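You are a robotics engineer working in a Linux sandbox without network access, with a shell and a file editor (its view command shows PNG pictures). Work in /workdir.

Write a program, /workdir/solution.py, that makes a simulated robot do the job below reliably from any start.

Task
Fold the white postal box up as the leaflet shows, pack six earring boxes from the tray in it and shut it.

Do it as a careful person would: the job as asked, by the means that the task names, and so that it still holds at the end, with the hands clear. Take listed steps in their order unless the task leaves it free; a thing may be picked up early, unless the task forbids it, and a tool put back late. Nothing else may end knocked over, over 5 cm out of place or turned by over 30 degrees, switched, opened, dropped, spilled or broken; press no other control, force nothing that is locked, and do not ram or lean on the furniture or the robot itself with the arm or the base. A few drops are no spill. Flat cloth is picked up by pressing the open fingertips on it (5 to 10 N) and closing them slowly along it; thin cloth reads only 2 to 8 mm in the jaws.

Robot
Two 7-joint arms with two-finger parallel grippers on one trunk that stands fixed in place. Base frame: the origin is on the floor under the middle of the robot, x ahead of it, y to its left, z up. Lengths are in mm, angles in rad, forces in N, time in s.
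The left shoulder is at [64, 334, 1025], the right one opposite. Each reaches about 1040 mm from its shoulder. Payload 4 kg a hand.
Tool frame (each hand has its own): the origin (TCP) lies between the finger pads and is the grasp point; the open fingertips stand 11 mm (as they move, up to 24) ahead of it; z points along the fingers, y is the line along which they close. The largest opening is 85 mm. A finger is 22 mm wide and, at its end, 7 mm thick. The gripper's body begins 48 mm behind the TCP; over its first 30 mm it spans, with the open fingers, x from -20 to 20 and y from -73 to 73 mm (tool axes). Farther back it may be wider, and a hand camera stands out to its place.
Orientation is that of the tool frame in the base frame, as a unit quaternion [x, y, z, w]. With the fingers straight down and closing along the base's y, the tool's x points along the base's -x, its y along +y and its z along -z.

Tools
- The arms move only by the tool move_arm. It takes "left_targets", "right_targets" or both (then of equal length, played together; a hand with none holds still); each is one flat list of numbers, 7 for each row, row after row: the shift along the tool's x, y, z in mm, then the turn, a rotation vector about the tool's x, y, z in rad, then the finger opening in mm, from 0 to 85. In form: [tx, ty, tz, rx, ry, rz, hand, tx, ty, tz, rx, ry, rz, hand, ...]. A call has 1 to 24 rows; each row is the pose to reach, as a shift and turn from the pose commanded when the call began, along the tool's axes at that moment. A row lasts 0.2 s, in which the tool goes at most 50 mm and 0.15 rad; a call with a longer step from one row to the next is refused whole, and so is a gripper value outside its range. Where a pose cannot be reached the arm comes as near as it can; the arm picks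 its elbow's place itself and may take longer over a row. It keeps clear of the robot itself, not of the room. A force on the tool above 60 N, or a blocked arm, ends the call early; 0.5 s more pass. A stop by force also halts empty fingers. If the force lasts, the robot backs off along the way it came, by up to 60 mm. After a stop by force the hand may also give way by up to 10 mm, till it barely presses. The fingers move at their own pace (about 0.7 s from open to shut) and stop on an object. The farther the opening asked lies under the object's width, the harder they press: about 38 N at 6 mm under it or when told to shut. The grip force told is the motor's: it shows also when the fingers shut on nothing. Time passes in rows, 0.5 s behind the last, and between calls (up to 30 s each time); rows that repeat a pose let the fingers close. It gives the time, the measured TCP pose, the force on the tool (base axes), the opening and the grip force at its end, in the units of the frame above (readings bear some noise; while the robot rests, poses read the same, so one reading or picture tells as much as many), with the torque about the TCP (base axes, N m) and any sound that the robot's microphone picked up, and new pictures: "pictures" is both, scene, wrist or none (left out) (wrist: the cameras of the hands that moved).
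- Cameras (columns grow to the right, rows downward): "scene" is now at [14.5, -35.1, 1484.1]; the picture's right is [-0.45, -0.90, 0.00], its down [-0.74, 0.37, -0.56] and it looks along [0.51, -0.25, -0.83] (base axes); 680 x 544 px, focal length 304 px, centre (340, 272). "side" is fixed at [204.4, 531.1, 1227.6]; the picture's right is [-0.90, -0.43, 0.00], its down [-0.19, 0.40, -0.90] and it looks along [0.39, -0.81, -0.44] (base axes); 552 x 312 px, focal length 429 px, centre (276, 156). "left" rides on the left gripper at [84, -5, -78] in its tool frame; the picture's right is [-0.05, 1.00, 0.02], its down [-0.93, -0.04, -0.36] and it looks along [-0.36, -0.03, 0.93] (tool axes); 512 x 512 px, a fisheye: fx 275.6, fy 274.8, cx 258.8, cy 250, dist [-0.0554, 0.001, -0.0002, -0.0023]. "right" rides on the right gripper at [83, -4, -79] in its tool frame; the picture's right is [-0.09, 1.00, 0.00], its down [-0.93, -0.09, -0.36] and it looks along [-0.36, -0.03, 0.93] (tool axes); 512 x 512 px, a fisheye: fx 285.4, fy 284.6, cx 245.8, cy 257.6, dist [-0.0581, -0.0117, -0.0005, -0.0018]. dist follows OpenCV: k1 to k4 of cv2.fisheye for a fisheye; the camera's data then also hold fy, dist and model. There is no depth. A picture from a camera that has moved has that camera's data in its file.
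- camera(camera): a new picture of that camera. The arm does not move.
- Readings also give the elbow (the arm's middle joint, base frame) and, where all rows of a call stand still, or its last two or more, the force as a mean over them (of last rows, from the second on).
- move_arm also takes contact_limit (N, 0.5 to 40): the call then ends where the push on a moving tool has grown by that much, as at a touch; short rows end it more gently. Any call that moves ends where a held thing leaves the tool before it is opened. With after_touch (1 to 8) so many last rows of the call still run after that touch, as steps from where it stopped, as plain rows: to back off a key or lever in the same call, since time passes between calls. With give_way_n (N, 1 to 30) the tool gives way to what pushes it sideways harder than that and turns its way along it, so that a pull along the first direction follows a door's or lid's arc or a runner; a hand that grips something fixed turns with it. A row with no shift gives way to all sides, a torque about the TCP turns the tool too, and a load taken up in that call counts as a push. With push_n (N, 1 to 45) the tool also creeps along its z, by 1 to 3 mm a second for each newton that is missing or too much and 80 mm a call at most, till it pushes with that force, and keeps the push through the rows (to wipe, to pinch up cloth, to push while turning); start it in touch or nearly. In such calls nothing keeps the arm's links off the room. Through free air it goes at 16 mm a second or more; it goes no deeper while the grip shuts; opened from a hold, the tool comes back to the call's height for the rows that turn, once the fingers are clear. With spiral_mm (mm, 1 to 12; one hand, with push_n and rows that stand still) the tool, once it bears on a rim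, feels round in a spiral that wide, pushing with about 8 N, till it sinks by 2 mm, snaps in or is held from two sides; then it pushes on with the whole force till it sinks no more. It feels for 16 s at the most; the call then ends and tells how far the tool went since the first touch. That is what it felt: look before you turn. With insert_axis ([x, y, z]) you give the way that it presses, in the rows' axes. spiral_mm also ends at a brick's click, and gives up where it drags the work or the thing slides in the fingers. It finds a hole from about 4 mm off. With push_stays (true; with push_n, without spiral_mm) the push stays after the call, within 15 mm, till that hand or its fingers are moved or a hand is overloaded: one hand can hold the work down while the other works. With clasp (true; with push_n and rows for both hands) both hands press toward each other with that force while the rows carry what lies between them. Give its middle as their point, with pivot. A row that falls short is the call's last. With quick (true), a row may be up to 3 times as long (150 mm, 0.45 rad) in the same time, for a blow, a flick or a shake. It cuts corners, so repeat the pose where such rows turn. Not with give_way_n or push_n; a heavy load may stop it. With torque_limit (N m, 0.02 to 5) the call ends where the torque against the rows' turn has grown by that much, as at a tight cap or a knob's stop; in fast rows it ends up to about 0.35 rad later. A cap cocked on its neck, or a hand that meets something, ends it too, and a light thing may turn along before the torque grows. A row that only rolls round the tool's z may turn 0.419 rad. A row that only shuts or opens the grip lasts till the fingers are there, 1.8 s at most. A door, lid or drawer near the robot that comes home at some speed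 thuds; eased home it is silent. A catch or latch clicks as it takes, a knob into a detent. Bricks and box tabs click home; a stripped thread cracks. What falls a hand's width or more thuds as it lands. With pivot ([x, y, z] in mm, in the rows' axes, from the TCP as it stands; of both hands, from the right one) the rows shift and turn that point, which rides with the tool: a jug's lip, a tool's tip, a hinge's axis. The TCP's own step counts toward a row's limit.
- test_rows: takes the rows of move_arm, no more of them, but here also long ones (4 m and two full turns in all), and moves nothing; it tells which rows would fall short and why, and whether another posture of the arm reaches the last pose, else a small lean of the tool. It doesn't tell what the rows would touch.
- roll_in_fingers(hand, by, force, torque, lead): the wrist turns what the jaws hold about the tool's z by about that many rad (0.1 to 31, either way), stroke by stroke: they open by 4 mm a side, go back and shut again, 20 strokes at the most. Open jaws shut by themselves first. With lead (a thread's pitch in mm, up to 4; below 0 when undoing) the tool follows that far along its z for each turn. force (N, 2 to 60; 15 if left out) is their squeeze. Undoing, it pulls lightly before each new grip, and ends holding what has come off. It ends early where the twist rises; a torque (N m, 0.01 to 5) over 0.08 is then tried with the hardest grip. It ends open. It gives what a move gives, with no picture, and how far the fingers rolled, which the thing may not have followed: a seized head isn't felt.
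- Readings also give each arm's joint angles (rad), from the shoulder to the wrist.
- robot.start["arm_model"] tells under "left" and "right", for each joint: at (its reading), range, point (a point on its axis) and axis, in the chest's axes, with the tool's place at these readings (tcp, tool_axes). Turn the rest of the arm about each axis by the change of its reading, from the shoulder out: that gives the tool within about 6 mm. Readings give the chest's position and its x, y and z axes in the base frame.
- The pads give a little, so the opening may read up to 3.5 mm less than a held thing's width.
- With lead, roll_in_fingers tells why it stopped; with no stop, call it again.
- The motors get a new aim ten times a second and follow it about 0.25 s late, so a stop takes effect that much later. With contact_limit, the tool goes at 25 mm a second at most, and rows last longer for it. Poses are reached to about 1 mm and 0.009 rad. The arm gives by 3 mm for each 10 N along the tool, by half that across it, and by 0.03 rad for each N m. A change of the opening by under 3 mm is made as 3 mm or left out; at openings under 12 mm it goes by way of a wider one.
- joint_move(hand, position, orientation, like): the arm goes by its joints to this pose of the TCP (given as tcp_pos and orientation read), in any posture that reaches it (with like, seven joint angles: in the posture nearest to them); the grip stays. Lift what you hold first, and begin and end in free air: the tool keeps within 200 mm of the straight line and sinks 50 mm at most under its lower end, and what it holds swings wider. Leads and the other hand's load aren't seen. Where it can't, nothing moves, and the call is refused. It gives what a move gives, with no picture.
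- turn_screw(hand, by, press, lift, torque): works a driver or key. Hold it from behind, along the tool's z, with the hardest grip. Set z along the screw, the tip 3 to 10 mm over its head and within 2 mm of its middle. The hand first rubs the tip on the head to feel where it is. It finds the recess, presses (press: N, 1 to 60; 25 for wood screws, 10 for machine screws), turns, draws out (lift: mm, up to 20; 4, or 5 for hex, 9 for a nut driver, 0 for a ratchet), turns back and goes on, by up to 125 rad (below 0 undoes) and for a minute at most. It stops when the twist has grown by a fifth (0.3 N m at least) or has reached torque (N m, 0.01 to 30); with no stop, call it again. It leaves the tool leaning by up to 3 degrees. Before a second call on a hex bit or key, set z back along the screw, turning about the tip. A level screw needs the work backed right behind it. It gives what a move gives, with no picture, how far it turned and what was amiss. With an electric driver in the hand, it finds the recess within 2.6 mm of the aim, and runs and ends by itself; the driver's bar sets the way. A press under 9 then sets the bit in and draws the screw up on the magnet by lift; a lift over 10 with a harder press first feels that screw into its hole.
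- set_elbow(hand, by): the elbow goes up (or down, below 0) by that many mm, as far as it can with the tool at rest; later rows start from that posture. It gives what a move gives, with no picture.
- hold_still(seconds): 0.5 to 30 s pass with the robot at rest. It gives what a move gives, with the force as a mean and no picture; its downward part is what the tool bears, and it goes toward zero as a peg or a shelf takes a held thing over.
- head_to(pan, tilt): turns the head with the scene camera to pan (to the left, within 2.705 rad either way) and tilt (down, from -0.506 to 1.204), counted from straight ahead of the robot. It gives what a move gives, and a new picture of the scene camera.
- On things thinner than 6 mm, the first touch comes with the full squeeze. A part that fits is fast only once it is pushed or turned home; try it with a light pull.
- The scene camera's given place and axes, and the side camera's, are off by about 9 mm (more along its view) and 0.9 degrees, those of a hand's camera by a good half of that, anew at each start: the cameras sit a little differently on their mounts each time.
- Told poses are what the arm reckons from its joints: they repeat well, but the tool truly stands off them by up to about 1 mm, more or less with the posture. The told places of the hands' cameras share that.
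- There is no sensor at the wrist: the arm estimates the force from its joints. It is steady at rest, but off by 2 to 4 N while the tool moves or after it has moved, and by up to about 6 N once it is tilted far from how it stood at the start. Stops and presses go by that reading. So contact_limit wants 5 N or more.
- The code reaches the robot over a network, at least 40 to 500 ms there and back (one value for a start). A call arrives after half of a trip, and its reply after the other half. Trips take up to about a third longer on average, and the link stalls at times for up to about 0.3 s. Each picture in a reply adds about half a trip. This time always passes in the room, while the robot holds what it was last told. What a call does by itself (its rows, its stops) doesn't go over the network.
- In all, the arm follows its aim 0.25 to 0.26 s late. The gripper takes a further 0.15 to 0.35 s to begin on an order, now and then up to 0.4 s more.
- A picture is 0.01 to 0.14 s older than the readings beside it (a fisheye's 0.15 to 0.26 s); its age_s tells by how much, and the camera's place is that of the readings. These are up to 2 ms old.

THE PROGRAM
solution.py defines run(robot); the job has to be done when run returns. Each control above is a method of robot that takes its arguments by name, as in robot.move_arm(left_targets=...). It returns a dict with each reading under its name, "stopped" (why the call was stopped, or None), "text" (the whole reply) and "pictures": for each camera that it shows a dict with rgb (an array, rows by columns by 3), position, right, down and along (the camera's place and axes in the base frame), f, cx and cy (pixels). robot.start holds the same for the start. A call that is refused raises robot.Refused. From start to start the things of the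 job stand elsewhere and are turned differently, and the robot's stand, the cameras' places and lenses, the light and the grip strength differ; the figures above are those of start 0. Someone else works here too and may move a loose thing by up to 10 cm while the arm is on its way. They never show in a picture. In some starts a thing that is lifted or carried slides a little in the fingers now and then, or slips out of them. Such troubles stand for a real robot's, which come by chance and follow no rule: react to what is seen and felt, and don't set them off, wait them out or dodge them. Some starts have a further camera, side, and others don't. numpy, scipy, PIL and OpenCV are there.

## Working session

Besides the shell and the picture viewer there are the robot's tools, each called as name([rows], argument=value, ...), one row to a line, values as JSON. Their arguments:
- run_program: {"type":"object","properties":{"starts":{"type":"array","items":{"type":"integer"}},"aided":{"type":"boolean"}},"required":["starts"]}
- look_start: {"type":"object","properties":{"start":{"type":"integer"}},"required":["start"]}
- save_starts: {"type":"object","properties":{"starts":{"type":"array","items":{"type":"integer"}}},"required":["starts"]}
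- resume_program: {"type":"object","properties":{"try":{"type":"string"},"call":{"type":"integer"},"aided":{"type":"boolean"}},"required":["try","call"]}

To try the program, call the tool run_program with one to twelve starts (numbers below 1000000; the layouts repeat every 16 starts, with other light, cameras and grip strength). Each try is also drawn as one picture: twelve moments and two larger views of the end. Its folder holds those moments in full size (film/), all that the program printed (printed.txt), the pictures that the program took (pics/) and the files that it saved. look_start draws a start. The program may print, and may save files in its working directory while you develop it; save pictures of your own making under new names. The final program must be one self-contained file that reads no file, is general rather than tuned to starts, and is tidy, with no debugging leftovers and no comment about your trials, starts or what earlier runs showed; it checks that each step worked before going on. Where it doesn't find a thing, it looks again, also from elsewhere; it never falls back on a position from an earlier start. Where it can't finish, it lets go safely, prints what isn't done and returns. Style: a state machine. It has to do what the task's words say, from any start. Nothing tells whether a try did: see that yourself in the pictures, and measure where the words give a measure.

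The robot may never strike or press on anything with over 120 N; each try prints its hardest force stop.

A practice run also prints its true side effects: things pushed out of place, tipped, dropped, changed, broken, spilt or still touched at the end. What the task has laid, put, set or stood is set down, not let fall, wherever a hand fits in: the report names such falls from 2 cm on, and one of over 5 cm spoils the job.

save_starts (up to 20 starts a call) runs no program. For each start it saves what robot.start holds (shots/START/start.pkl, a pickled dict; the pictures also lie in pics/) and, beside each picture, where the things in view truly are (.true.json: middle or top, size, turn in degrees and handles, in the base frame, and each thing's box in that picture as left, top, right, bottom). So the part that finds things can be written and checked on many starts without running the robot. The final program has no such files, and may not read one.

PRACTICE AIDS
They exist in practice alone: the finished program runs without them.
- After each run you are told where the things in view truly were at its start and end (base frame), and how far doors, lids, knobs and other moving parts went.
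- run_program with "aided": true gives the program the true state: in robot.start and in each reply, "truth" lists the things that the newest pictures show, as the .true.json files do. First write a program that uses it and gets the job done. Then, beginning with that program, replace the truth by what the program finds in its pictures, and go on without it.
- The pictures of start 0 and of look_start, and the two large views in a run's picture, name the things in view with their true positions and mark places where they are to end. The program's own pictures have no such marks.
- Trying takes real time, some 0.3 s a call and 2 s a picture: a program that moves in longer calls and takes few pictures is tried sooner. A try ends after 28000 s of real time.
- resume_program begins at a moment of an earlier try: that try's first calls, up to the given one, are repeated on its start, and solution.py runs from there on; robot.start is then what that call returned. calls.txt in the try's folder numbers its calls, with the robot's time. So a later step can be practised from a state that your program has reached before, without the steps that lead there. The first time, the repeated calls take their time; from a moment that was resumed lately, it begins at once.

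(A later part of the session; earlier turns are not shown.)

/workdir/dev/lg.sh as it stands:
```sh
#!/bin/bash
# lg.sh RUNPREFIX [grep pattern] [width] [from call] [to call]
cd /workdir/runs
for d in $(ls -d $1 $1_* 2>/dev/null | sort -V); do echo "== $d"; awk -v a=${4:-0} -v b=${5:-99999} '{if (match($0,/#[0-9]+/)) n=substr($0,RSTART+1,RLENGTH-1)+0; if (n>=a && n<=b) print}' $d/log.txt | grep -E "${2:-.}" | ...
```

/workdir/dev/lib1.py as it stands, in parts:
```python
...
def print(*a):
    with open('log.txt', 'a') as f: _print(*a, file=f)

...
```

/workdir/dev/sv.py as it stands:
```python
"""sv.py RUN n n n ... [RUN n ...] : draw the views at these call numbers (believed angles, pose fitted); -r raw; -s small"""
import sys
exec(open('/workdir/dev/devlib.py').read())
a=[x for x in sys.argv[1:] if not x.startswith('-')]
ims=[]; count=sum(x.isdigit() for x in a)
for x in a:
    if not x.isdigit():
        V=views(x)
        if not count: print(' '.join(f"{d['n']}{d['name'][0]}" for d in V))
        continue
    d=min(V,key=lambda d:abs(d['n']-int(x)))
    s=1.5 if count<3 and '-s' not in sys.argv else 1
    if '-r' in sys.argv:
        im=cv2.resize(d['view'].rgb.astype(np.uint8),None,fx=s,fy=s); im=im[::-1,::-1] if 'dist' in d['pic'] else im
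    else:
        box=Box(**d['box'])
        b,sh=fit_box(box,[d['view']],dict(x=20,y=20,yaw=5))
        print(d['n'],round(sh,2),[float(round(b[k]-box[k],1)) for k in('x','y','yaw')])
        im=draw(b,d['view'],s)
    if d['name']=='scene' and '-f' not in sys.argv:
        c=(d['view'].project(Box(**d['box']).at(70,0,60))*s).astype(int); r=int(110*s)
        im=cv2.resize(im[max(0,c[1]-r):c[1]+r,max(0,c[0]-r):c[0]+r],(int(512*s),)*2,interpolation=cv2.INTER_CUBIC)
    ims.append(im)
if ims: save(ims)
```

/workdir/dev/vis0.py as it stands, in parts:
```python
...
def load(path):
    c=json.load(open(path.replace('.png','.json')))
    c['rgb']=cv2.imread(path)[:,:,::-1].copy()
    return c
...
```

run_program(starts=[12,17,20,21,23,30,35,40], aided=true)

```text
start 12: the program ran to its end; ended at 1127 s after 550 calls; force stops 0; side effects: none; picture: runs/052_start12/film.png
truly, at the start (base frame, mm): white postal box middle [526.0, -14.0, 751.0], turned 19.0 degrees; earring box middle [522.0, -250.0, 762.0], turned -159.0 degrees; white postal box inside top [526.0, -12.0, 753.0], turned 19.0 degrees; earring box middle [611.0, -219.0, 762.0], turned 90.0 degrees; earring box middle [601.0, -306.0, 762.0], turned -92.0 degrees; earring box middle [543.0, -316.0, 762.0], turned -19.0 degrees; earring box middle [460.0, -258.0, 762.0], turned -140.0 degrees; earring box middle [471.0, -337.0, 762.0], turned 160.0 degrees; tray middle [537.0, -281.0, 755.0], turned -80.0 degrees; white postal box back wall middle [498.0, 69.0, 751.0], turned to -0.0 degrees (shut 90.0, open 0.0); white postal box right side middle [631.0, 21.0, 751.0], turned to 0.0 degrees (shut 90.0, open 0.0); white postal box right back ear middle [603.0, 103.0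, 751.0], turned to 0.0 degrees (shut 90.0, open 0.0); white postal box front wall middle [554.0, -97.0, 751.0], turned to -0.0 degrees (shut 90.0, open 0.0); white postal box left side middle [422.0, -49.0, 751.0], turned to 0.0 degrees (shut 90.0, open 0.0); white postal box wall top middle [561.0, -118.0, 751.0], turned to -0.0 degrees (shut 90.0, open 0.0); white postal box right front ear middle [658.0, -63.0, 751.0], turned to 0.0 degrees (shut 90.0, open 0.0)
truly, at the end (base frame, mm): white postal box middle [443.0, -15.0, 751.0], turned -3.0 degrees; earring box middle [394.0, 16.0, 761.0], turned -94.0 degrees; white postal box inside top [443.0, -14.0, 753.0], turned -3.0 degrees; earring box middle [495.0, 10.0, 761.0], turned -94.0 degrees; earring box middle [393.0, -29.0, 761.0], turned 86.0 degrees; earring box middle [492.0, -36.0, 761.0], turned 176.0 degrees; earring box middle [442.0, -38.0, 761.0], turned -94.0 degrees; earring box middle [444.0, 18.0, 761.0], turned 87.0 degrees; white postal box lid middle [443.0, -8.0, 787.0], turned to 94.7 degrees (shut 90.0, open 0.0); white postal box wall top middle [439.0, -81.0, 788.0], turned to 88.3 degrees (shut 90.0, open 0.0); white postal box lid flap middle [440.0, -73.0, 771.0], turned to 84.5 degrees (shut 90.0, open 0.0); white postal box inner wall middle [439.0, -78.0, 770.0], turned to 90.6 degrees (shut 90.0, open 0.0); white postal box front wall middle [439.0, -85.0, 770.0], turned to 89.2 degrees (shut 90.0, open 0.0); white postal box right lid wing middle [529.0, -15.0, 773.0], turned to 95.1 degrees (shut 90.0, open 0.0); white postal box right front ear middle [508.0, -85.0, 770.0], turned to 89.5 degrees (shut 90.0, open 0.0); white postal box right side middle [534.0, -21.0,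 770.0], turned to 90.0 degrees (shut 90.0, open 0.0)
truly, parts that move: white postal box back wall turns from 90 (shut) to 0 (open) degrees: -0 at the start, -0.1 to 91.1 on the way, 89.3 at the end; white postal box right side turns from 90 (shut) to 0 (open) degrees: 0 at the start, 0 to 146.2 on the way, 90 at the end; white postal box right back ear turns from 90 (shut) to 0 (open) degrees: 0 at the start, -27.9 to 164 on the way, 97.5 at the end; white postal box front wall turns from 90 (shut) to 0 (open) degrees: -0 at the start, -0 to 91.3 on the way, 89.2 at the end; white postal box left side turns from 90 (shut) to 0 (open) degrees: 0 at the start, 0 to 157.2 on the way, 91.3 at the end; white postal box wall top turns from 90 (shut) to 0 (open) degrees: -0 at the start, -0 to 97 on the way, 88.3 at the end; white postal box right front ear turns from 90 (shut) to 0 (open) degrees: 0 at the start, -27.9 to 155.8 on the way, 89.5 at the end; white postal box lid flap turns from 90 (shut) to 0 (open) degrees: 0 at the start, 0 to 102.1 on the way, 84.5 at the end
The box is folded, packed with six earring boxes and shut.

start 17: the program ran to its end; ended at 1224 s after 592 calls; force stops 0; side effects: none; picture: runs/052_start17/film.png
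truly, at the start (base frame, mm): white postal box middle [412.0, -138.0, 739.0], turned -90.0 degrees; earring box middle [409.0, -324.0, 749.0], turned -1.0 degrees; white postal box inside top [414.0, -138.0, 740.0], turned -90.0 degrees; earring box middle [477.0, -338.0, 749.0], turned 33.0 degrees; earring box middle [410.0, -404.0, 749.0], turned 84.0 degrees; earring box middle [473.0, -401.0, 749.0], turned -71.0 degrees; earring box middle [570.0, -402.0, 749.0], turned -66.0 degrees; earring box middle [556.0, -318.0, 749.0], turned 87.0 degrees; white postal box left side middle [412.0, -28.0, 739.0], turned to 0.0 degrees (shut 90.0, open 0.0); white postal box left back ear middle [499.0, -28.0, 739.0], turned to 0.0 degrees (shut 90.0, open 0.0); white postal box back wall middle [500.0, -138.0, 739.0], turned to -0.0 degrees (shut 90.0, open 0.0); tray middle [489.0, -365.0, 743.0], turned -87.0 degrees; white postal box left lid wing middle [585.0, -37.0, 739.0], turned to 0.0 degrees (shut 90.0, open 0.0); white postal box left front ear middle [323.0, -29.0, 739.0], turned to 0.0 degrees (shut 90.0, open 0.0); white postal box lid middle [583.0, -137.0, 739.0], turned to -0.0 degrees (shut 90.0, open 0.0); white postal box front wall middle [325.0, -139.0, 739.0], turned to -0.0 degrees (shut 90.0, open 0.0)
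truly, at the end (base frame, mm): white postal box middle [449.0, -103.0, 739.0], turned 0.0 degrees; earring box middle [398.0, -74.0, 748.0], turned 0.0 degrees; white postal box inside top [449.0, -101.0, 740.0], turned 0.0 degrees; earring box middle [497.0, -75.0, 748.0], turned -90.0 degrees; earring box middle [397.0, -121.0, 748.0], turned 89.0 degrees; earring box middle [498.0, -127.0, 748.0], turned -1.0 degrees; earring box middle [446.0, -128.0, 748.0], turned 0.0 degrees; earring box middle [449.0, -72.0, 748.0], turned 90.0 degrees; white postal box lid middle [449.0, -96.0, 775.0], turned to 93.4 degrees (shut 90.0, open 0.0); white postal box wall top middle [449.0, -169.0, 776.0], turned to 86.5 degrees (shut 90.0, open 0.0); white postal box lid flap middle [449.0, -161.0, 761.0], turned to 85.8 degrees (shut 90.0, open 0.0); white postal box inner wall middle [449.0, -165.0, 758.0], turned to 92.4 degrees (shut 90.0, open 0.0); white postal box back wall middle [450.0, -33.0, 757.0], turned to 86.8 degrees (shut 90.0, open 0.0); white postal box front wall middle [449.0, -172.0, 757.0], turned to 89.1 degrees (shut 90.0, open 0.0); white postal box right lid wing middle [535.0, -99.0, 762.0], turned to 95.1 degrees (shut 90.0, open 0.0); white postal box left lid wing middle [364.0, -98.0, 762.0], turned to 96.3 degrees (shut 90.0, open 0.0)
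truly, parts that move: white postal box left side turns from 90 (shut) to 0 (open) degrees: 0 at the start, 0 to 156.5 on the way, 89.5 at the end; white postal box left back ear turns from 90 (shut) to 0 (open) degrees: 0 at the start, -66.2 to 171.7 on the way, 102.3 at the end; white postal box back wall turns from 90 (shut) to 0 (open) degrees: -0 at the start, -0.1 to 91.3 on the way, 86.8 at the end; white postal box left lid wing turns from 90 (shut) to 0 (open) degrees: 0 at the start, 0 to 161.2 on the way, 96.3 at the end; white postal box left front ear turns from 90 (shut) to 0 (open) degrees: 0 at the start, -66.3 to 160.6 on the way, 89.4 at the end; white postal box lid turns from 90 (shut) to 0 (open) degrees: -0 at the start, -0 to 93.4 on the way, 93.4 at the end; white postal box front wall turns from 90 (shut) to 0 (open) degrees: -0 at the start, -0 to 91.4 on the way, 89.1 at the end; white postal box right side turns from 90 (shut) to 0 (open) degrees: 0 at the start, 0 to 148.1 on the way, 88.7 at the end
The box is folded, packed with six earring boxes and shut.

start 20: the program ran to its end; ended at 1292 s after 611 calls; force stops 0; side effects: none; picture: runs/052_start20/film.png
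truly, at the start (base frame, mm): white postal box middle [459.0, -122.0, 732.0], turned 128.0 degrees; earring box middle [534.0, -319.0, 742.0], turned -163.0 degrees; white postal box inside top [458.0, -123.0, 733.0], turned 128.0 degrees; earring box middle [407.0, -384.0, 742.0], turned -134.0 degrees; earring box middle [482.0, -428.0, 742.0], turned 63.0 degrees; earring box middle [543.0, -392.0, 742.0], turned 170.0 degrees; earring box middle [420.0, -447.0, 742.0], turned 91.0 degrees; earring box middle [471.0, -351.0, 742.0], turned -38.0 degrees; white postal box right side middle [391.0, -36.0, 732.0], turned to 0.0 degrees (shut 90.0, open 0.0); white postal box front wall middle [528.0, -68.0, 732.0], turned to -0.0 degrees (shut 90.0, open 0.0); white postal box right front ear middle [460.0, 19.0, 732.0], turned to 0.0 degrees (shut 90.0, open 0.0); white postal box wall top middle [545.0, -54.0, 732.0], turned to -0.0 degrees (shut 90.0, open 0.0); white postal box inner wall middle [562.0, -41.0, 732.0], turned to 0.0 degrees (shut 90.0, open 0.0); white postal box back wall middle [391.0, -177.0, 732.0], turned to -0.0 degrees (shut 90.0, open 0.0); white postal box right back ear middle [323.0, -90.0, 732.0], turned to 0.0 degrees (shut 90.0, open 0.0); white postal box left side middle [528.0, -209.0, 732.0], turned to 0.0 degrees (shut 90.0, open 0.0)
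truly, at the end (base frame, mm): white postal box middle [450.0, -125.0, 732.0], turned 0.0 degrees; earring box middle [400.0, -97.0, 741.0], turned -91.0 degrees; white postal box inside top [450.0, -123.0, 733.0], turned 0.0 degrees; earring box middle [501.0, -98.0, 741.0], turned 179.0 degrees; earring box middle [400.0, -141.0, 741.0], turned 179.0 degrees; earring box middle [499.0, -142.0, 741.0], turned -1.0 degrees; earring box middle [449.0, -149.0, 741.0], turned 90.0 degrees; earring box middle [449.0, -93.0, 741.0], turned -90.0 degrees; white postal box lid middle [450.0, -118.0, 767.0], turned to 94.9 degrees (shut 90.0, open 0.0); white postal box wall top middle [450.0, -191.0, 769.0], turned to 89.0 degrees (shut 90.0, open 0.0); white postal box lid flap middle [450.0, -183.0, 751.0], turned to 84.2 degrees (shut 90.0, open 0.0); white postal box inner wall middle [450.0, -187.0, 751.0], turned to 89.9 degrees (shut 90.0, open 0.0); white postal box front wall middle [450.0, -194.0, 750.0], turned to 89.2 degrees (shut 90.0, open 0.0); white postal box right lid wing middle [536.0, -120.0, 753.0], turned to 95.1 degrees (shut 90.0, open 0.0); white postal box right front ear middle [518.0, -191.0, 749.0], turned to 89.5 degrees (shut 90.0, open 0.0); white postal box left front ear middle [381.0, -191.0, 750.0], turned to 89.5 degrees (shut 90.0, open 0.0)
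truly, parts that move: white postal box right side turns from 90 (shut) to 0 (open) degrees: 0 at the start, 0 to 157.7 on the way, 92 at the end; white postal box front wall turns from 90 (shut) to 0 (open) degrees: -0 at the start, -0 to 91.7 on the way, 89.2 at the end; white postal box right front ear turns from 90 (shut) to 0 (open) degrees: 0 at the start, -70.1 to 160.8 on the way, 89.5 at the end; white postal box wall top turns from 90 (shut) to 0 (open) degrees: -0 at the start, -6.7 to 93.6 on the way, 89 at the end; white postal box inner wall turns from 90 (shut) to 0 (open) degrees: 0 at the start, -6 to 105.7 on the way, 89.9 at the end; white postal box back wall turns from 90 (shut) to 0 (open) degrees: -0 at the start, -0.2 to 91.2 on the way, 86.6 at the end; white postal box right back ear turns from 90 (shut) to 0 (open) degrees: 0 at the start, -70 to 170.1 on the way, 100.5 at the end; white postal box left side turns from 90 (shut) to 0 (open) degrees: 0 at the start, 0 to 157.1 on the way, 89.9 at the end
roll_front: the inner wall is caught
The box is folded, packed with six earring boxes and shut.

start 21: the program ran to its end; ended at 1119 s after 578 calls; force stops 0; side effects: none; picture: runs/052_start21/film.png
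truly, at the start (base frame, mm): white postal box middle [524.0, -84.0, 734.0], turned -100.0 degrees; earring box middle [656.0, -356.0, 745.0], turned -78.0 degrees; white postal box inside top [526.0, -85.0, 736.0], turned -100.0 degrees; earring box middle [650.0, -285.0, 745.0], turned 166.0 degrees; earring box middle [580.0, -302.0, 745.0], turned -144.0 degrees; earring box middle [507.0, -340.0, 745.0], turned -140.0 degrees; earring box middle [583.0, -395.0, 745.0], turned 169.0 degrees; earring box middle [525.0, -401.0, 745.0], turned -113.0 degrees; white postal box inner wall middle [395.0, -62.0, 734.0], turned to 0.0 degrees (shut 90.0, open 0.0); white postal box wall top middle [416.0, -66.0, 734.0], turned to -0.0 degrees (shut 90.0, open 0.0); white postal box front wall middle [437.0, -70.0, 734.0], turned to -0.0 degrees (shut 90.0, open 0.0); white postal box left front ear middle [455.0, 39.0, 734.0], turned to 0.0 degrees (shut 90.0, open 0.0); tray middle [585.0, -347.0, 738.0], turned 105.0 degrees; white postal box right front ear middle [418.0, -178.0, 734.0], turned to 0.0 degrees (shut 90.0, open 0.0); white postal box left side middle [542.0, 24.0, 734.0], turned to 0.0 degrees (shut 90.0, open 0.0); white postal box right side middle [505.0, -193.0, 734.0], turned to 0.0 degrees (shut 90.0, open 0.0)
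truly, at the end (base frame, mm): white postal box middle [455.0, -71.0, 734.0], turned -1.0 degrees; earring box middle [405.0, -43.0, 744.0], turned -91.0 degrees; white postal box inside top [455.0, -69.0, 736.0], turned -1.0 degrees; earring box middle [505.0, -44.0, 744.0], turned 178.0 degrees; earring box middle [403.0, -88.0, 744.0], turned 179.0 degrees; earring box middle [503.0, -91.0, 744.0], turned 178.0 degrees; earring box middle [455.0, -97.0, 744.0], turned -92.0 degrees; earring box middle [454.0, -40.0, 744.0], turned 179.0 degrees; white postal box lid middle [455.0, -63.0, 771.0], turned to 94.0 degrees (shut 90.0, open 0.0); white postal box wall top middle [454.0, -137.0, 771.0], turned to 86.2 degrees (shut 90.0, open 0.0); white postal box lid flap middle [454.0, -128.0, 756.0], turned to 85.0 degrees (shut 90.0, open 0.0); white postal box inner wall middle [454.0, -133.0, 754.0], turned to 92.7 degrees (shut 90.0, open 0.0); white postal box front wall middle [454.0, -140.0, 753.0], turned to 89.1 degrees (shut 90.0, open 0.0); white postal box left lid wing middle [369.0, -64.0, 757.0], turned to 95.0 degrees (shut 90.0, open 0.0); white postal box left front ear middle [385.0, -136.0, 753.0], turned to 89.4 degrees (shut 90.0, open 0.0); white postal box left side middle [364.0, -69.0, 753.0], turned to 89.7 degrees (shut 90.0, open 0.0)
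truly, parts that move: white postal box inner wall turns from 90 (shut) to 0 (open) degrees: 0 at the start, 0 to 107.8 on the way, 92.7 at the end; white postal box wall top turns from 90 (shut) to 0 (open) degrees: -0 at the start, -0 to 92.2 on the way, 86.2 at the end; white postal box front wall turns from 90 (shut) to 0 (open) degrees: -0 at the start, -0 to 91.3 on the way, 89.1 at the end; white postal box left front ear turns from 90 (shut) to 0 (open) degrees: 0 at the start, -64.7 to 163.4 on the way, 89.4 at the end; white postal box right front ear turns from 90 (shut) to 0 (open) degrees: 0 at the start, -33.4 to 156.5 on the way, 89.4 at the end; white postal box left side turns from 90 (shut) to 0 (open) degrees: 0 at the start, 0 to 156 on the way, 89.7 at the end; white postal box right side turns from 90 (shut) to 0 (open) degrees: 0 at the start, 0 to 147.6 on the way, 88.7 at the end; white postal box left back ear turns from 90 (shut) to 0 (open) degrees: 0 at the start, -64.7 to 172 on the way, 102.4 at the end
The box is folded, packed with six earring boxes and shut.

start 23: the program ran to its end; ended at 1205 s after 664 calls; force stops 0; side effects: none; picture: runs/052_start23/film.png
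truly, at the start (base frame, mm): white postal box middle [608.0, -100.0, 734.0], turned 5.0 degrees; earring box middle [533.0, -395.0, 744.0], turned 91.0 degrees; white postal box inside top [607.0, -98.0, 735.0], turned 5.0 degrees; earring box middle [530.0, -317.0, 744.0], turned -156.0 degrees; earring box middle [599.0, -316.0, 744.0], turned -173.0 degrees; earring box middle [590.0, -392.0, 744.0], turned 79.0 degrees; earring box middle [684.0, -392.0, 744.0], turned 172.0 degrees; earring box middle [656.0, -300.0, 744.0], turned 166.0 degrees; spray bottle trigger middle [210.0, -706.0, 978.0], turned to -0.0 degrees (shut 0.0, open 20.0); white postal box left lid wing middle [492.0, 63.0, 734.0], turned to 0.0 degrees (shut 90.0, open 0.0); white postal box left back ear middle [491.0, -23.0, 734.0], turned to 0.0 degrees (shut 90.0, open 0.0); white postal box left side middle [498.0, -110.0, 734.0], turned to 0.0 degrees (shut 90.0, open 0.0); spray bottle middle [177.0, -689.0, 887.0], turned 153.0 degrees; white postal box lid middle [593.0, 70.0, 734.0], turned to -0.0 degrees (shut 90.0, open 0.0); white postal box back wall middle [600.0, -13.0, 734.0], turned to -0.0 degrees (shut 90.0, open 0.0); white postal box lid flap middle [586.0, 147.0, 734.0], turned to 0.0 degrees (shut 90.0, open 0.0)
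truly, at the end (base frame, mm): white postal box middle [562.0, 133.0, 734.0], turned -12.0 degrees; earring box middle [518.0, 169.0, 743.0], turned 168.0 degrees; white postal box inside top [562.0, 134.0, 735.0], turned -12.0 degrees; earring box middle [617.0, 148.0, 743.0], turned 77.0 degrees; earring box middle [508.0, 123.0, 743.0], turned 168.0 degrees; earring box middle [605.0, 100.0, 743.0], turned 168.0 degrees; earring box middle [568.0, 165.0, 743.0], turned 169.0 degrees; earring box middle [556.0, 110.0, 743.0], turned 78.0 degrees; white postal box left lid wing middle [507.0, 283.0, 814.0], turned to 96.6 degrees (shut 90.0, open 0.0); white postal box lid flap middle [601.0, 315.0, 862.0], turned to 53.6 degrees (shut 90.0, open 0.0); grooved roller middle [532.0, 355.0, 760.0], turned -89.0 degrees; white postal box lid middle [592.0, 272.0, 803.0], turned to 3.8 degrees (shut 90.0, open 0.0); plain roller middle [602.0, 365.0, 760.0], turned -89.0 degrees; bridge nut middle [497.0, 537.0, 739.0], turned -89.0 degrees; white postal box left back ear middle [506.0, 207.0, 751.0], turned to 101.4 degrees (shut 90.0, open 0.0); tray middle [604.0, -340.0, 738.0], turned 91.0 degrees
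truly, parts that move: spray bottle trigger turns from 0 (shut) to 20 (open) degrees: -0 at the start, -0 to -0 on the way, -0 at the end; white postal box left lid wing turns from 90 (shut) to 0 (open) degrees: 0 at the start, 0 to 161.9 on the way, 96.6 at the end; white postal box left back ear turns from 90 (shut) to 0 (open) degrees: 0 at the start, -67.1 to 170.3 on the way, 101.4 at the end; white postal box left side turns from 90 (shut) to 0 (open) degrees: 0 at the start, 0 to 156.8 on the way, 92 at the end; white postal box lid turns from 90 (shut) to 0 (open) degrees: -0 at the start, -0.1 to 16.8 on the way, 3.8 at the end; white postal box back wall turns from 90 (shut) to 0 (open) degrees: -0 at the start, -0.1 to 44 on the way, 40.7 at the end; white postal box lid flap turns from 90 (shut) to 0 (open) degrees: 0 at the start, 0 to 92.3 on the way, 53.6 at the end; white postal box left front ear turns from 90 (shut) to 0 (open) degrees: 0 at the start, -67.1 to 161.2 on the way, 89.5 at the end
pick_case: the earring box is not between the fingers
place_case: the box has moved
shut_lid: something is in the way of the right hand
shut_lid: something is in the way of the right hand
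shut_lid: something is in the way of the right hand
shut_lid: something is in the way of the right hand
shut_lid: something is in the way of the right hand
Not done: shut lid, check lid. 6 of six earring boxes are packed.

start 30: the program ran to its end; ended at 222 s after 102 calls; force stops 0; side effects: none; picture: runs/052_start30/film.png
truly, at the start (base frame, mm): white postal box middle [431.0, 70.0, 749.0], turned -57.0 degrees; earring box middle [553.0, -134.0, 759.0], turned -147.0 degrees; white postal box inside top [432.0, 71.0, 750.0], turned -57.0 degrees; earring box middle [458.0, -270.0, 759.0], turned 30.0 degrees; earring box middle [585.0, -209.0, 759.0], turned 160.0 degrees; earring box middle [517.0, -235.0, 759.0], turned -124.0 degrees; earring box middle [494.0, -180.0, 759.0], turned -149.0 degrees; earring box middle [435.0, -201.0, 759.0], turned 177.0 degrees; white postal box right side middle [490.0, -23.0, 749.0], turned to 0.0 degrees (shut 90.0, open 0.0); white postal box back wall middle [505.0, 117.0, 749.0], turned to -0.0 degrees (shut 90.0, open 0.0); white postal box front wall middle [357.0, 22.0, 749.0], turned to -0.0 degrees (shut 90.0, open 0.0); white postal box right back ear middle [563.0, 24.0, 749.0], turned to 0.0 degrees (shut 90.0, open 0.0); white postal box right front ear middle [416.0, -71.0, 749.0], turned to 0.0 degrees (shut 90.0, open 0.0); white postal box wall top middle [339.0, 10.0, 749.0], turned to -0.0 degrees (shut 90.0, open 0.0); white postal box inner wall middle [321.0, -1.0, 749.0], turned to 0.0 degrees (shut 90.0, open 0.0); white postal box left side middle [372.0, 162.0, 749.0], turned to 0.0 degrees (shut 90.0, open 0.0)
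truly, at the end (base frame, mm): white postal box middle [431.0, 70.0, 749.0], turned -57.0 degrees; earring box middle [553.0, -134.0, 759.0], turned -147.0 degrees; white postal box inside top [433.0, 70.0, 750.0], turned -57.0 degrees; earring box middle [458.0, -270.0, 759.0], turned 30.0 degrees; earring box middle [585.0, -209.0, 759.0], turned 160.0 degrees; earring box middle [517.0, -235.0, 759.0], turned -124.0 degrees; earring box middle [494.0, -180.0, 759.0], turned -149.0 degrees; earring box middle [435.0, -201.0, 759.0], turned 177.0 degrees; hand wheel middle [480.0, 372.0, 805.0], turned 97.0 degrees; pressure screw middle [432.0, 455.0, 776.0], turned -83.0 degrees; pressure screw middle [494.0, 463.0, 776.0], turned -83.0 degrees; plain roller middle [353.0, 451.0, 775.0], turned -83.0 degrees; grooved roller middle [285.0, 434.0, 775.0], turned -83.0 degrees; white postal box left lid wing middle [522.0, 248.0, 749.0], turned to 0.0 degrees (shut 90.0, open 0.0); white postal box left back ear middle [445.0, 209.0, 749.0], turned to 0.0 degrees (shut 90.0, open 0.0); tray middle [504.0, -202.0, 753.0], turned 111.0 degrees
truly, parts that move: white postal box right side turns from 90 (shut) to 0 (open) degrees: 0 at the start, 0 to 0 on the way, 0 at the end; white postal box back wall turns from 90 (shut) to 0 (open) degrees: -0 at the start, -0 to -0 on the way, 0 at the end; white postal box front wall turns from 90 (shut) to 0 (open) degrees: -0 at the start, -0 to -0 on the way, 0 at the end; white postal box right back ear turns from 90 (shut) to 0 (open) degrees: 0 at the start, 0 to 0 on the way, 0 at the end; white postal box right front ear turns from 90 (shut) to 0 (open) degrees: 0 at the start, 0 to 0 on the way, -0 at the end; white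 postal box wall top turns from 90 (shut) to 0 (open) degrees: -0 at the start, -0 to -0 on the way, -0 at the end; white postal box inner wall turns from 90 (shut) to 0 (open) degrees: 0 at the start, 0 to 0 on the way, 0 at the end; white postal box left side turns from 90 (shut) to 0 (open) degrees: 0 at the start, 0 to 0 on the way, 0 at the end
calibrate: row 1 steps farther than a row can; nothing moved
calibrate: row 1 steps farther than a row can; nothing moved
calibrate: row 1 steps farther than a row can; nothing moved
calibrate: row 1 steps farther than a row can; nothing moved
calibrate: row 1 steps farther than a row can; nothing moved
Not done: calibrate, fold first side, fold second side, fold front ears, raise front, roll front, lock front, fold back ears, raise back, fold far wing, fold near wing, fold tuck, pick case, place case, shut lid, check lid. 0 of six earring boxes are packed.

start 35: the program ran to its end; ended at 1140 s after 571 calls; force stops 0; side effects: none; picture: runs/052_start35/film.png
truly, at the start (base frame, mm): white postal box middle [513.0, 7.0, 738.0], turned 55.0 degrees; earring box middle [536.0, -227.0, 748.0], turned 33.0 degrees; white postal box inside top [512.0, 8.0, 739.0], turned 55.0 degrees; earring box middle [558.0, -303.0, 748.0], turned 161.0 degrees; earring box middle [475.0, -244.0, 748.0], turned 151.0 degrees; earring box middle [416.0, -245.0, 748.0], turned -91.0 degrees; earring box middle [418.0, -309.0, 748.0], turned 170.0 degrees; earring box middle [478.0, -329.0, 748.0], turned 105.0 degrees; white postal box left back ear middle [379.0, -34.0, 738.0], turned to 0.0 degrees (shut 90.0, open 0.0); white postal box left lid wing middle [314.0, 23.0, 738.0], turned to 0.0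 degrees (shut 90.0, open 0.0); white postal box back wall middle [441.0, 57.0, 738.0], turned to -0.0 degrees (shut 90.0, open 0.0); white postal box left side middle [451.0, -84.0, 738.0], turned to 0.0 degrees (shut 90.0, open 0.0); white postal box lid middle [373.0, 104.0, 738.0], turned to -0.0 degrees (shut 90.0, open 0.0); tray middle [481.0, -280.0, 742.0], turned -80.0 degrees; white postal box lid flap middle [309.0, 148.0, 738.0], turned to 0.0 degrees (shut 90.0, open 0.0); white postal box left front ear middle [523.0, -134.0, 738.0], turned to 0.0 degrees (shut 90.0, open 0.0)
truly, at the end (base frame, mm): white postal box middle [452.0, -8.0, 738.0], turned -2.0 degrees; earring box middle [403.0, 22.0, 747.0], turned 88.0 degrees; white postal box inside top [452.0, -6.0, 739.0], turned -2.0 degrees; earring box middle [503.0, 19.0, 747.0], turned -2.0 degrees; earring box middle [401.0, -24.0, 747.0], turned -92.0 degrees; earring box middle [500.0, -26.0, 747.0], turned 88.0 degrees; earring box middle [450.0, -32.0, 747.0], turned 178.0 degrees; earring box middle [452.0, 25.0, 747.0], turned -92.0 degrees; white postal box lid middle [452.0, -1.0, 774.0], turned to 93.9 degrees (shut 90.0, open 0.0); white postal box wall top middle [450.0, -74.0, 775.0], turned to 91.2 degrees (shut 90.0, open 0.0); white postal box lid flap middle [450.0, -66.0, 759.0], turned to 85.2 degrees (shut 90.0, open 0.0); white postal box inner wall middle [450.0, -70.0, 757.0], turned to 87.7 degrees (shut 90.0, open 0.0); white postal box front wall middle [450.0, -77.0, 757.0], turned to 89.2 degrees (shut 90.0, open 0.0); white postal box left lid wing middle [367.0, 0.0, 761.0], turned to 96.7 degrees (shut 90.0, open 0.0); white postal box back wall middle [454.0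, 62.0, 757.0], turned to 86.7 degrees (shut 90.0, open 0.0); white postal box left side middle [361.0, -5.0, 757.0], turned to 90.7 degrees (shut 90.0, open 0.0)
truly, parts that move: white postal box left back ear turns from 90 (shut) to 0 (open) degrees: 0 at the start, -68.4 to 171.8 on the way, 102.2 at the end; white postal box left lid wing turns from 90 (shut) to 0 (open) degrees: 0 at the start, 0 to 161.9 on the way, 96.7 at the end; white postal box back wall turns from 90 (shut) to 0 (open) degrees: -0 at the start, -0.1 to 91.3 on the way, 86.7 at the end; white postal box left side turns from 90 (shut) to 0 (open) degrees: 0 at the start, 0 to 157.2 on the way, 90.7 at the end; white postal box lid turns from 90 (shut) to 0 (open) degrees: -0 at the start, -0 to 93.9 on the way, 93.9 at the end; white postal box lid flap turns from 90 (shut) to 0 (open) degrees: 0 at the start, 0 to 101.8 on the way, 85.2 at the end; white postal box left front ear turns from 90 (shut) to 0 (open) degrees: 0 at the start, -68.4 to 161.1 on the way, 89.5 at the end; white postal box right lid wing turns from 90 (shut) to 0 (open) degrees: 0 at the start, 0 to 158.9 on the way, 94.8 at the end
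pick_case: the earring box is not between the fingers
The box is folded, packed with six earring boxes and shut.

start 40: the program ran to its end; ended at 1090 s after 571 calls; force stops 0; side effects: none; picture: runs/052_start40/film.png
truly, at the start (base frame, mm): white postal box middle [513.0, -67.0, 735.0], turned -105.0 degrees; earring box middle [539.0, -295.0, 746.0], turned -64.0 degrees; white postal box inside top [515.0, -67.0, 737.0], turned -105.0 degrees; earring box middle [672.0, -381.0, 746.0], turned -88.0 degrees; earring box middle [608.0, -366.0, 746.0], turned 10.0 degrees; earring box middle [599.0, -297.0, 746.0], turned 29.0 degrees; earring box middle [692.0, -311.0, 746.0], turned -168.0 degrees; earring box middle [540.0, -363.0, 746.0], turned 76.0 degrees; white postal box left side middle [541.0, 40.0, 735.0], turned to 0.0 degrees (shut 90.0, open 0.0); white postal box left back ear middle [625.0, 17.0, 735.0], turned to 0.0 degrees (shut 90.0, open 0.0); white postal box back wall middle [598.0, -89.0, 735.0], turned to -0.0 degrees (shut 90.0, open 0.0); white postal box left front ear middle [456.0, 62.0, 735.0], turned to 0.0 degrees (shut 90.0, open 0.0); white postal box front wall middle [428.0, -45.0, 735.0], turned to -0.0 degrees (shut 90.0, open 0.0); white postal box wall top middle [407.0, -39.0, 735.0], turned to -0.0 degrees (shut 90.0, open 0.0); tray middle [604.0, -342.0, 739.0], turned -100.0 degrees; white postal box inner wall middle [387.0, -34.0, 735.0], turned to 0.0 degrees (shut 90.0, open 0.0)
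truly, at the end (base frame, mm): white postal box middle [458.0, -68.0, 735.0], turned -1.0 degrees; earring box middle [408.0, -40.0, 745.0], turned -1.0 degrees; white postal box inside top [458.0, -67.0, 737.0], turned -1.0 degrees; earring box middle [508.0, -40.0, 745.0], turned 89.0 degrees; earring box middle [408.0, -84.0, 745.0], turned 179.0 degrees; earring box middle [507.0, -86.0, 745.0], turned 179.0 degrees; earring box middle [457.0, -91.0, 745.0], turned 89.0 degrees; earring box middle [459.0, -36.0, 745.0], turned -91.0 degrees; white postal box lid middle [458.0, -62.0, 772.0], turned to 92.6 degrees (shut 90.0, open 0.0); white postal box wall top middle [457.0, -135.0, 772.0], turned to 88.3 degrees (shut 90.0, open 0.0); white postal box lid flap middle [457.0, -126.0, 758.0], turned to 86.7 degrees (shut 90.0, open 0.0); white postal box inner wall middle [457.0, -131.0, 754.0], turned to 90.6 degrees (shut 90.0, open 0.0); white postal box front wall middle [457.0, -138.0, 754.0], turned to 89.1 degrees (shut 90.0, open 0.0); white postal box right lid wing middle [544.0, -65.0, 759.0], turned to 95.3 degrees (shut 90.0, open 0.0); white postal box back wall middle [459.0, 2.0, 754.0], turned to 87.4 degrees (shut 90.0, open 0.0); white postal box left lid wing middle [372.0, -63.0, 759.0], turned to 95.7 degrees (shut 90.0, open 0.0)
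truly, parts that move: white postal box left side turns from 90 (shut) to 0 (open) degrees: 0 at the start, 0 to 155.3 on the way, 90.2 at the end; white postal box left back ear turns from 90 (shut) to 0 (open) degrees: 0 at the start, -62.3 to 172 on the way, 102.5 at the end; white postal box back wall turns from 90 (shut) to 0 (open) degrees: -0 at the start, -0.1 to 91.3 on the way, 87.4 at the end; white postal box left front ear turns from 90 (shut) to 0 (open) degrees: 0 at the start, -62.3 to 158.3 on the way, 89.5 at the end; white postal box front wall turns from 90 (shut) to 0 (open) degrees: -0 at the start, -0 to 91.2 on the way, 89.1 at the end; white postal box wall top turns from 90 (shut) to 0 (open) degrees: -0 at the start, -0 to 96.6 on the way, 88.3 at the end; white postal box inner wall turns from 90 (shut) to 0 (open) degrees: 0 at the start, 0 to 108.6 on the way, 90.6 at the end; white postal box right side turns from 90 (shut) to 0 (open) degrees: 0 at the start, 0 to 147.9 on the way, 88.8 at the end
The box is folded, packed with six earring boxes and shut.
```

```bash
cd /workdir/dev; ./lg.sh 052_start30 . 220 0 24; ./lg.sh 052_start23 'TROUBLE|   at|room|slid|pinch|note|STATE name=shut' 220 340 615; ./lg.sh 052_start20 'first|lift|front |inspect|rolled|nudged' 220 135 235 | sed -E 's/ f=\[[^]]*\]//'; ./lg.sh 052 'half rolled' | grep -o 'e=[^]]*' | tr '\n' ' ';  ./lg.sh 051 'half rolled' | grep -o 'e=[^]]*' | tr '\n' ' '
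```

```text
== 052_start30
#0 STATE name=find_blank || {x=431 y=70 z=747 yaw=33}
#5 found score=0.66 share=0.92
#5 STATE name=calibrate ERR -0.6,0.2,-0.1
 #20 note: ['right hand out of reach, approached as far as the arm can: row 21 (row 21: joint 1 at its end (1 is at the shoulder); short by 19 mm and 0.14 rad)']
#21 TROUBLE text=row 1 steps farther than a row can; nothing moved ERR -0.6,0.2,-0.1
 at [('calibrate', 1182), ('glide', 716), ('together', 693), ('play', 673), ('call', 1591), ('call', 68), ('_answer', 54)]
#21 STATE name=find_blank ERR -0.6,0.2,-0.1
== 052_start23
#464 TROUBLE text=the earring box is not between the fingers ERR -2.3,-0.8,-0.6
 at [('pick_case', 1407)]
#520 TROUBLE text=the box has moved ERR -23.1,-173.2,0.2
 at [('place_case', 1438), ('confirm', 881)]
 #590 note: ['right hand out of reach, approached as far as the arm can: row 3 (row 3: joint 4 at its end (1 is at the shoulder); short by 12 mm and 0 rad)']
#593 STATE name=shut_lid ERR -1.8,-1.1,-0.5
#597 room now=13100.3 best=171 goal=[540 -50 80] ERR -1.8,-1.1,-0.5
#602 TROUBLE text=something is in the way of the right hand ERR -1.9,-0.9,-0.4
 at [('shut_lid', 1453), ('make_room', 981), ('pinch', 956), ('reach', 945), ('settle', 751)]
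#609 STATE name=shut_lid ERR 1.2,2,-0.8
#612 room now=13932 best=171 goal=[540 -50 80] ERR 1.2,2,-0.8
== 052_start20
#137 nudged | r [-37.7 -91.7 14.8] e=[0.2 0.3 0.8] g=20.1
#143 inspect shares=[0.76] angles={ls=91.2 rs=89.3 lfe=98.2 rfe=96} ERR -0.5,2.7,-0.1
#143 STATE name=raise_front ERR 0.3,-0.2,-0.4
#161 first | r [-161.8 0.3 4.7] e=[-0.3 1.5 -0.3] g=40.5 || {inner=1.40 top=1.40 front=1.00}
#162 lift | r [-120.2 -0.5 65.7] e=[0.5 -1.6 -0.2] g=40.5 || {inner=9.2 top=10.6 front=50.7}
#163 front | r [-150.7 0.2 45.3] e=[-0.2 0.8 -0.7] g=40.5 || {inner=1.40 top=1.40 front=39.8}
#169 inspect shares=[0.86] angles={front=41.5 inner=-1.25 ls=90.9 rs=89.6} ERR -1.5,0.9,-0.4
#169 STATE name=roll_front ERR 0.3,0.4,-0.5
#185 half rolled | r [-58.2 -1.4 35.9] e=[1.2 -4.4 10.5] g=44.9 || {x=448 y=-90 yaw=88 inner=-5.8 top=-5.1 front=91.7 lfe=110.5 rfe=110.5}
#192 STATE name=roll_front ERR 0.2,-0.1,0.2
#204 nudged | r [-37.5 91.3 14 ] e=[0.2 0.5 0 ] g=20.1
#208 nudged | r [-37.7 -91.6 13.9] e=[0.1 0.3 -0.1] g=20.1
#214 half rolled | r [-54.1 -1.9 29.6] e=[1.8 -0.3 4.2] g=38.1 || {y=-85 top=85.8 inner=13.2 front=91.4 rfe=105.6 lfe=105.4}
#218 rolled | r [-67.5 -0.7 3.6] e=[0.7 -1.5 0.6] g=9.2 || {inner=105.4 front=89.7 top=75 lfe=89.5 rfe=89.5 rs=92}
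#219 STATE name=lock_front ERR -0.6,2.2,0.2 || {inner=102 top=76.6}
#230 inspect shares=[0.57] angles={front=87.1} ERR -0.6,2.2,0.2 || {front=89.2}
e=[0.5 0.4 4.5 e=102.2 rfe=101.8} e=[0.2 0.1 4.1 e=103.7 rfe=103.4} e=[1.2 -4.4 10.5 e=110.5 rfe=110.5} e=[1.8 -0.3 4.2 e=105.6 lfe=105.4} e=[0.8 0.1 4.3 e=101.2 rfe=100.7} e=[1.3 -0.9 3.3 e=101.4 lfe=102} e=[0 0 3.3 e=101.2 rfe=100.9} e=[1 1 4.7 e=101.1 lfe=101.3} e=[0.4 1.1 4.4 e=103.2 rfe=102.9} e=[-0.1 0 4.4 e=102.9 rfe=102.6} e=[0.2 0.5 3.3 e=103.8 rfe=103.7} e=[0.5 1.1 4.3 e=103.1 lfe=103.2 rs=88.6} e=[1.2 0.3 4.7 e=99.2 lfe=99.6} e=[-0.1 1.3 3.8 e=100.2 rfe=99.8} e=[0.3 0.3 4.6 e=100.9 rfe=100.3} e=[0.8 -0.3 4.2 e=104.7 lfe=104.6} 
```

```bash
cd /workdir/dev; ./lg.sh 052_start23 ' case |ground|gripped|carried|count' 170 450 532 | sed -E 's/ ERR[^|]*//'; python3 sv.py -r 052_start23 510 520 459; python3 - <<'EOF'
import pickle,numpy as np,glob
np.set_printoptions(precision=2,suppress=True)
for i,f in enumerate(sorted(glob.glob('/workdir/shots/*/start.pkl'))[:5]):
    s=pickle.load(open(f,'rb'))
    if i==0:
        for h in ('left','right'): print(np.array(s['arm_model'][h]['range']).T)
    print(f.split('/')[-2],np.array(s['left_joint angles']),np.array(s['right_joint angles']))
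EOF
```

```text
== 052_start23
#450 count inside=[[29, -51, -1], [-17, 50, 1], [28, 50, -0]]
#458 case grip=[684.2 -392.9 -98.8] case=[684.5 -390 82.9] misfit=0.09
#462 ground | r [-315.5 -214.6 10.6] e=[0.6 0.1 2.3] f=[1.2 -2.1 5.9] g=50
#464 gripped force=0.10 | r [-315.9 -213.7 11.3] e=[-0.3 -0.1 -0.9] f=[1.8 -0.1 0.9] g=35.9
#472 count inside=[[30, -51, 0], [28, 51, -1], [-17, 51, 1]]
#480 case grip=[670.8 -339.7 -97.3] case=[671.3 -337.2 81.2] misfit=0.10
#484 ground | r [-265.1 -191.1 4.2] e=[0.2 -0.1 2.9] f=[-0.4 -0.4 5.5] g=50.3
#486 gripped force=12.8 | r [-265 -190.7 6 ] e=[-0.2 0.1 0.2] f=[0.8 -0.1 0.6] g=38.9
#488 carried force=12.3 | r [-15.7 -50.1 46.1] e=[0.2 0.3 -0.7] f=[2.1 0.1 2.1] g=38.9
#502 count inside=[[29, -50, -0], [-19, -50, -0], [27, 51, 0], [-17, 51, 0]]
#510 case grip=[532.1 -394.9 0.4] case=[529.9 -395.1 1.4] misfit=0.10
#514 ground | r [-348.4 -64.2 3.7] e=[-0.1 1.2 2.7] f=[-1 -2.1 5.9] g=50.7
#516 gripped force=14.7 | r [-349 -64.3 4.9] e=[-0.1 0.7 -0.4] f=[1 -1.5 -1.2] g=41.4
#518 carried force=16.7 | r [-21.5 -0.7 45.3] e=[1 1.3 -1.2] f=[0.5 -2.1 1.3] g=42.5 || {x=562 y=133 yaw=78}
[[-3.05 -2.2  -3.05  0.03 -3.05 -2.04 -3.05]
 [ 3.05  2.2   3.05  2.53  3.05  2.04  3.05]]
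[[-3.05 -2.2  -3.05  0.03 -3.05 -2.04 -3.05]
 [ 3.05  2.2   3.05  2.53  3.05  2.04  3.05]]
0 [ 0.81  0.64  0.03  0.82 -0.02  1.68  2.35] [-0.06  0.21  0.62  1.75 -0.12  1.23 -2.44]
1 [ 0.53  0.43 -0.42  1.5   0.18  1.25  2.17] [-0.88 -0.09 -0.34  1.87 -0.03  1.36 -2.59]
10 [ 0.75  0.39 -0.05  1.57  0.02  1.18  2.33] [ 0.64  0.51  1.24  1.51 -0.48  1.46 -2.53]
11 [ 0.88  0.44  0.07  1.5  -0.03  1.2   2.33] [-0.36  0.46  0.43  1.38 -0.19  1.33 -2.35]
12 [ 0.5   0.67 -0.17  0.85  0.11  1.63  2.52] [ 0.56  0.43  1.15  1.65 -0.41  1.32 -2.48]
```

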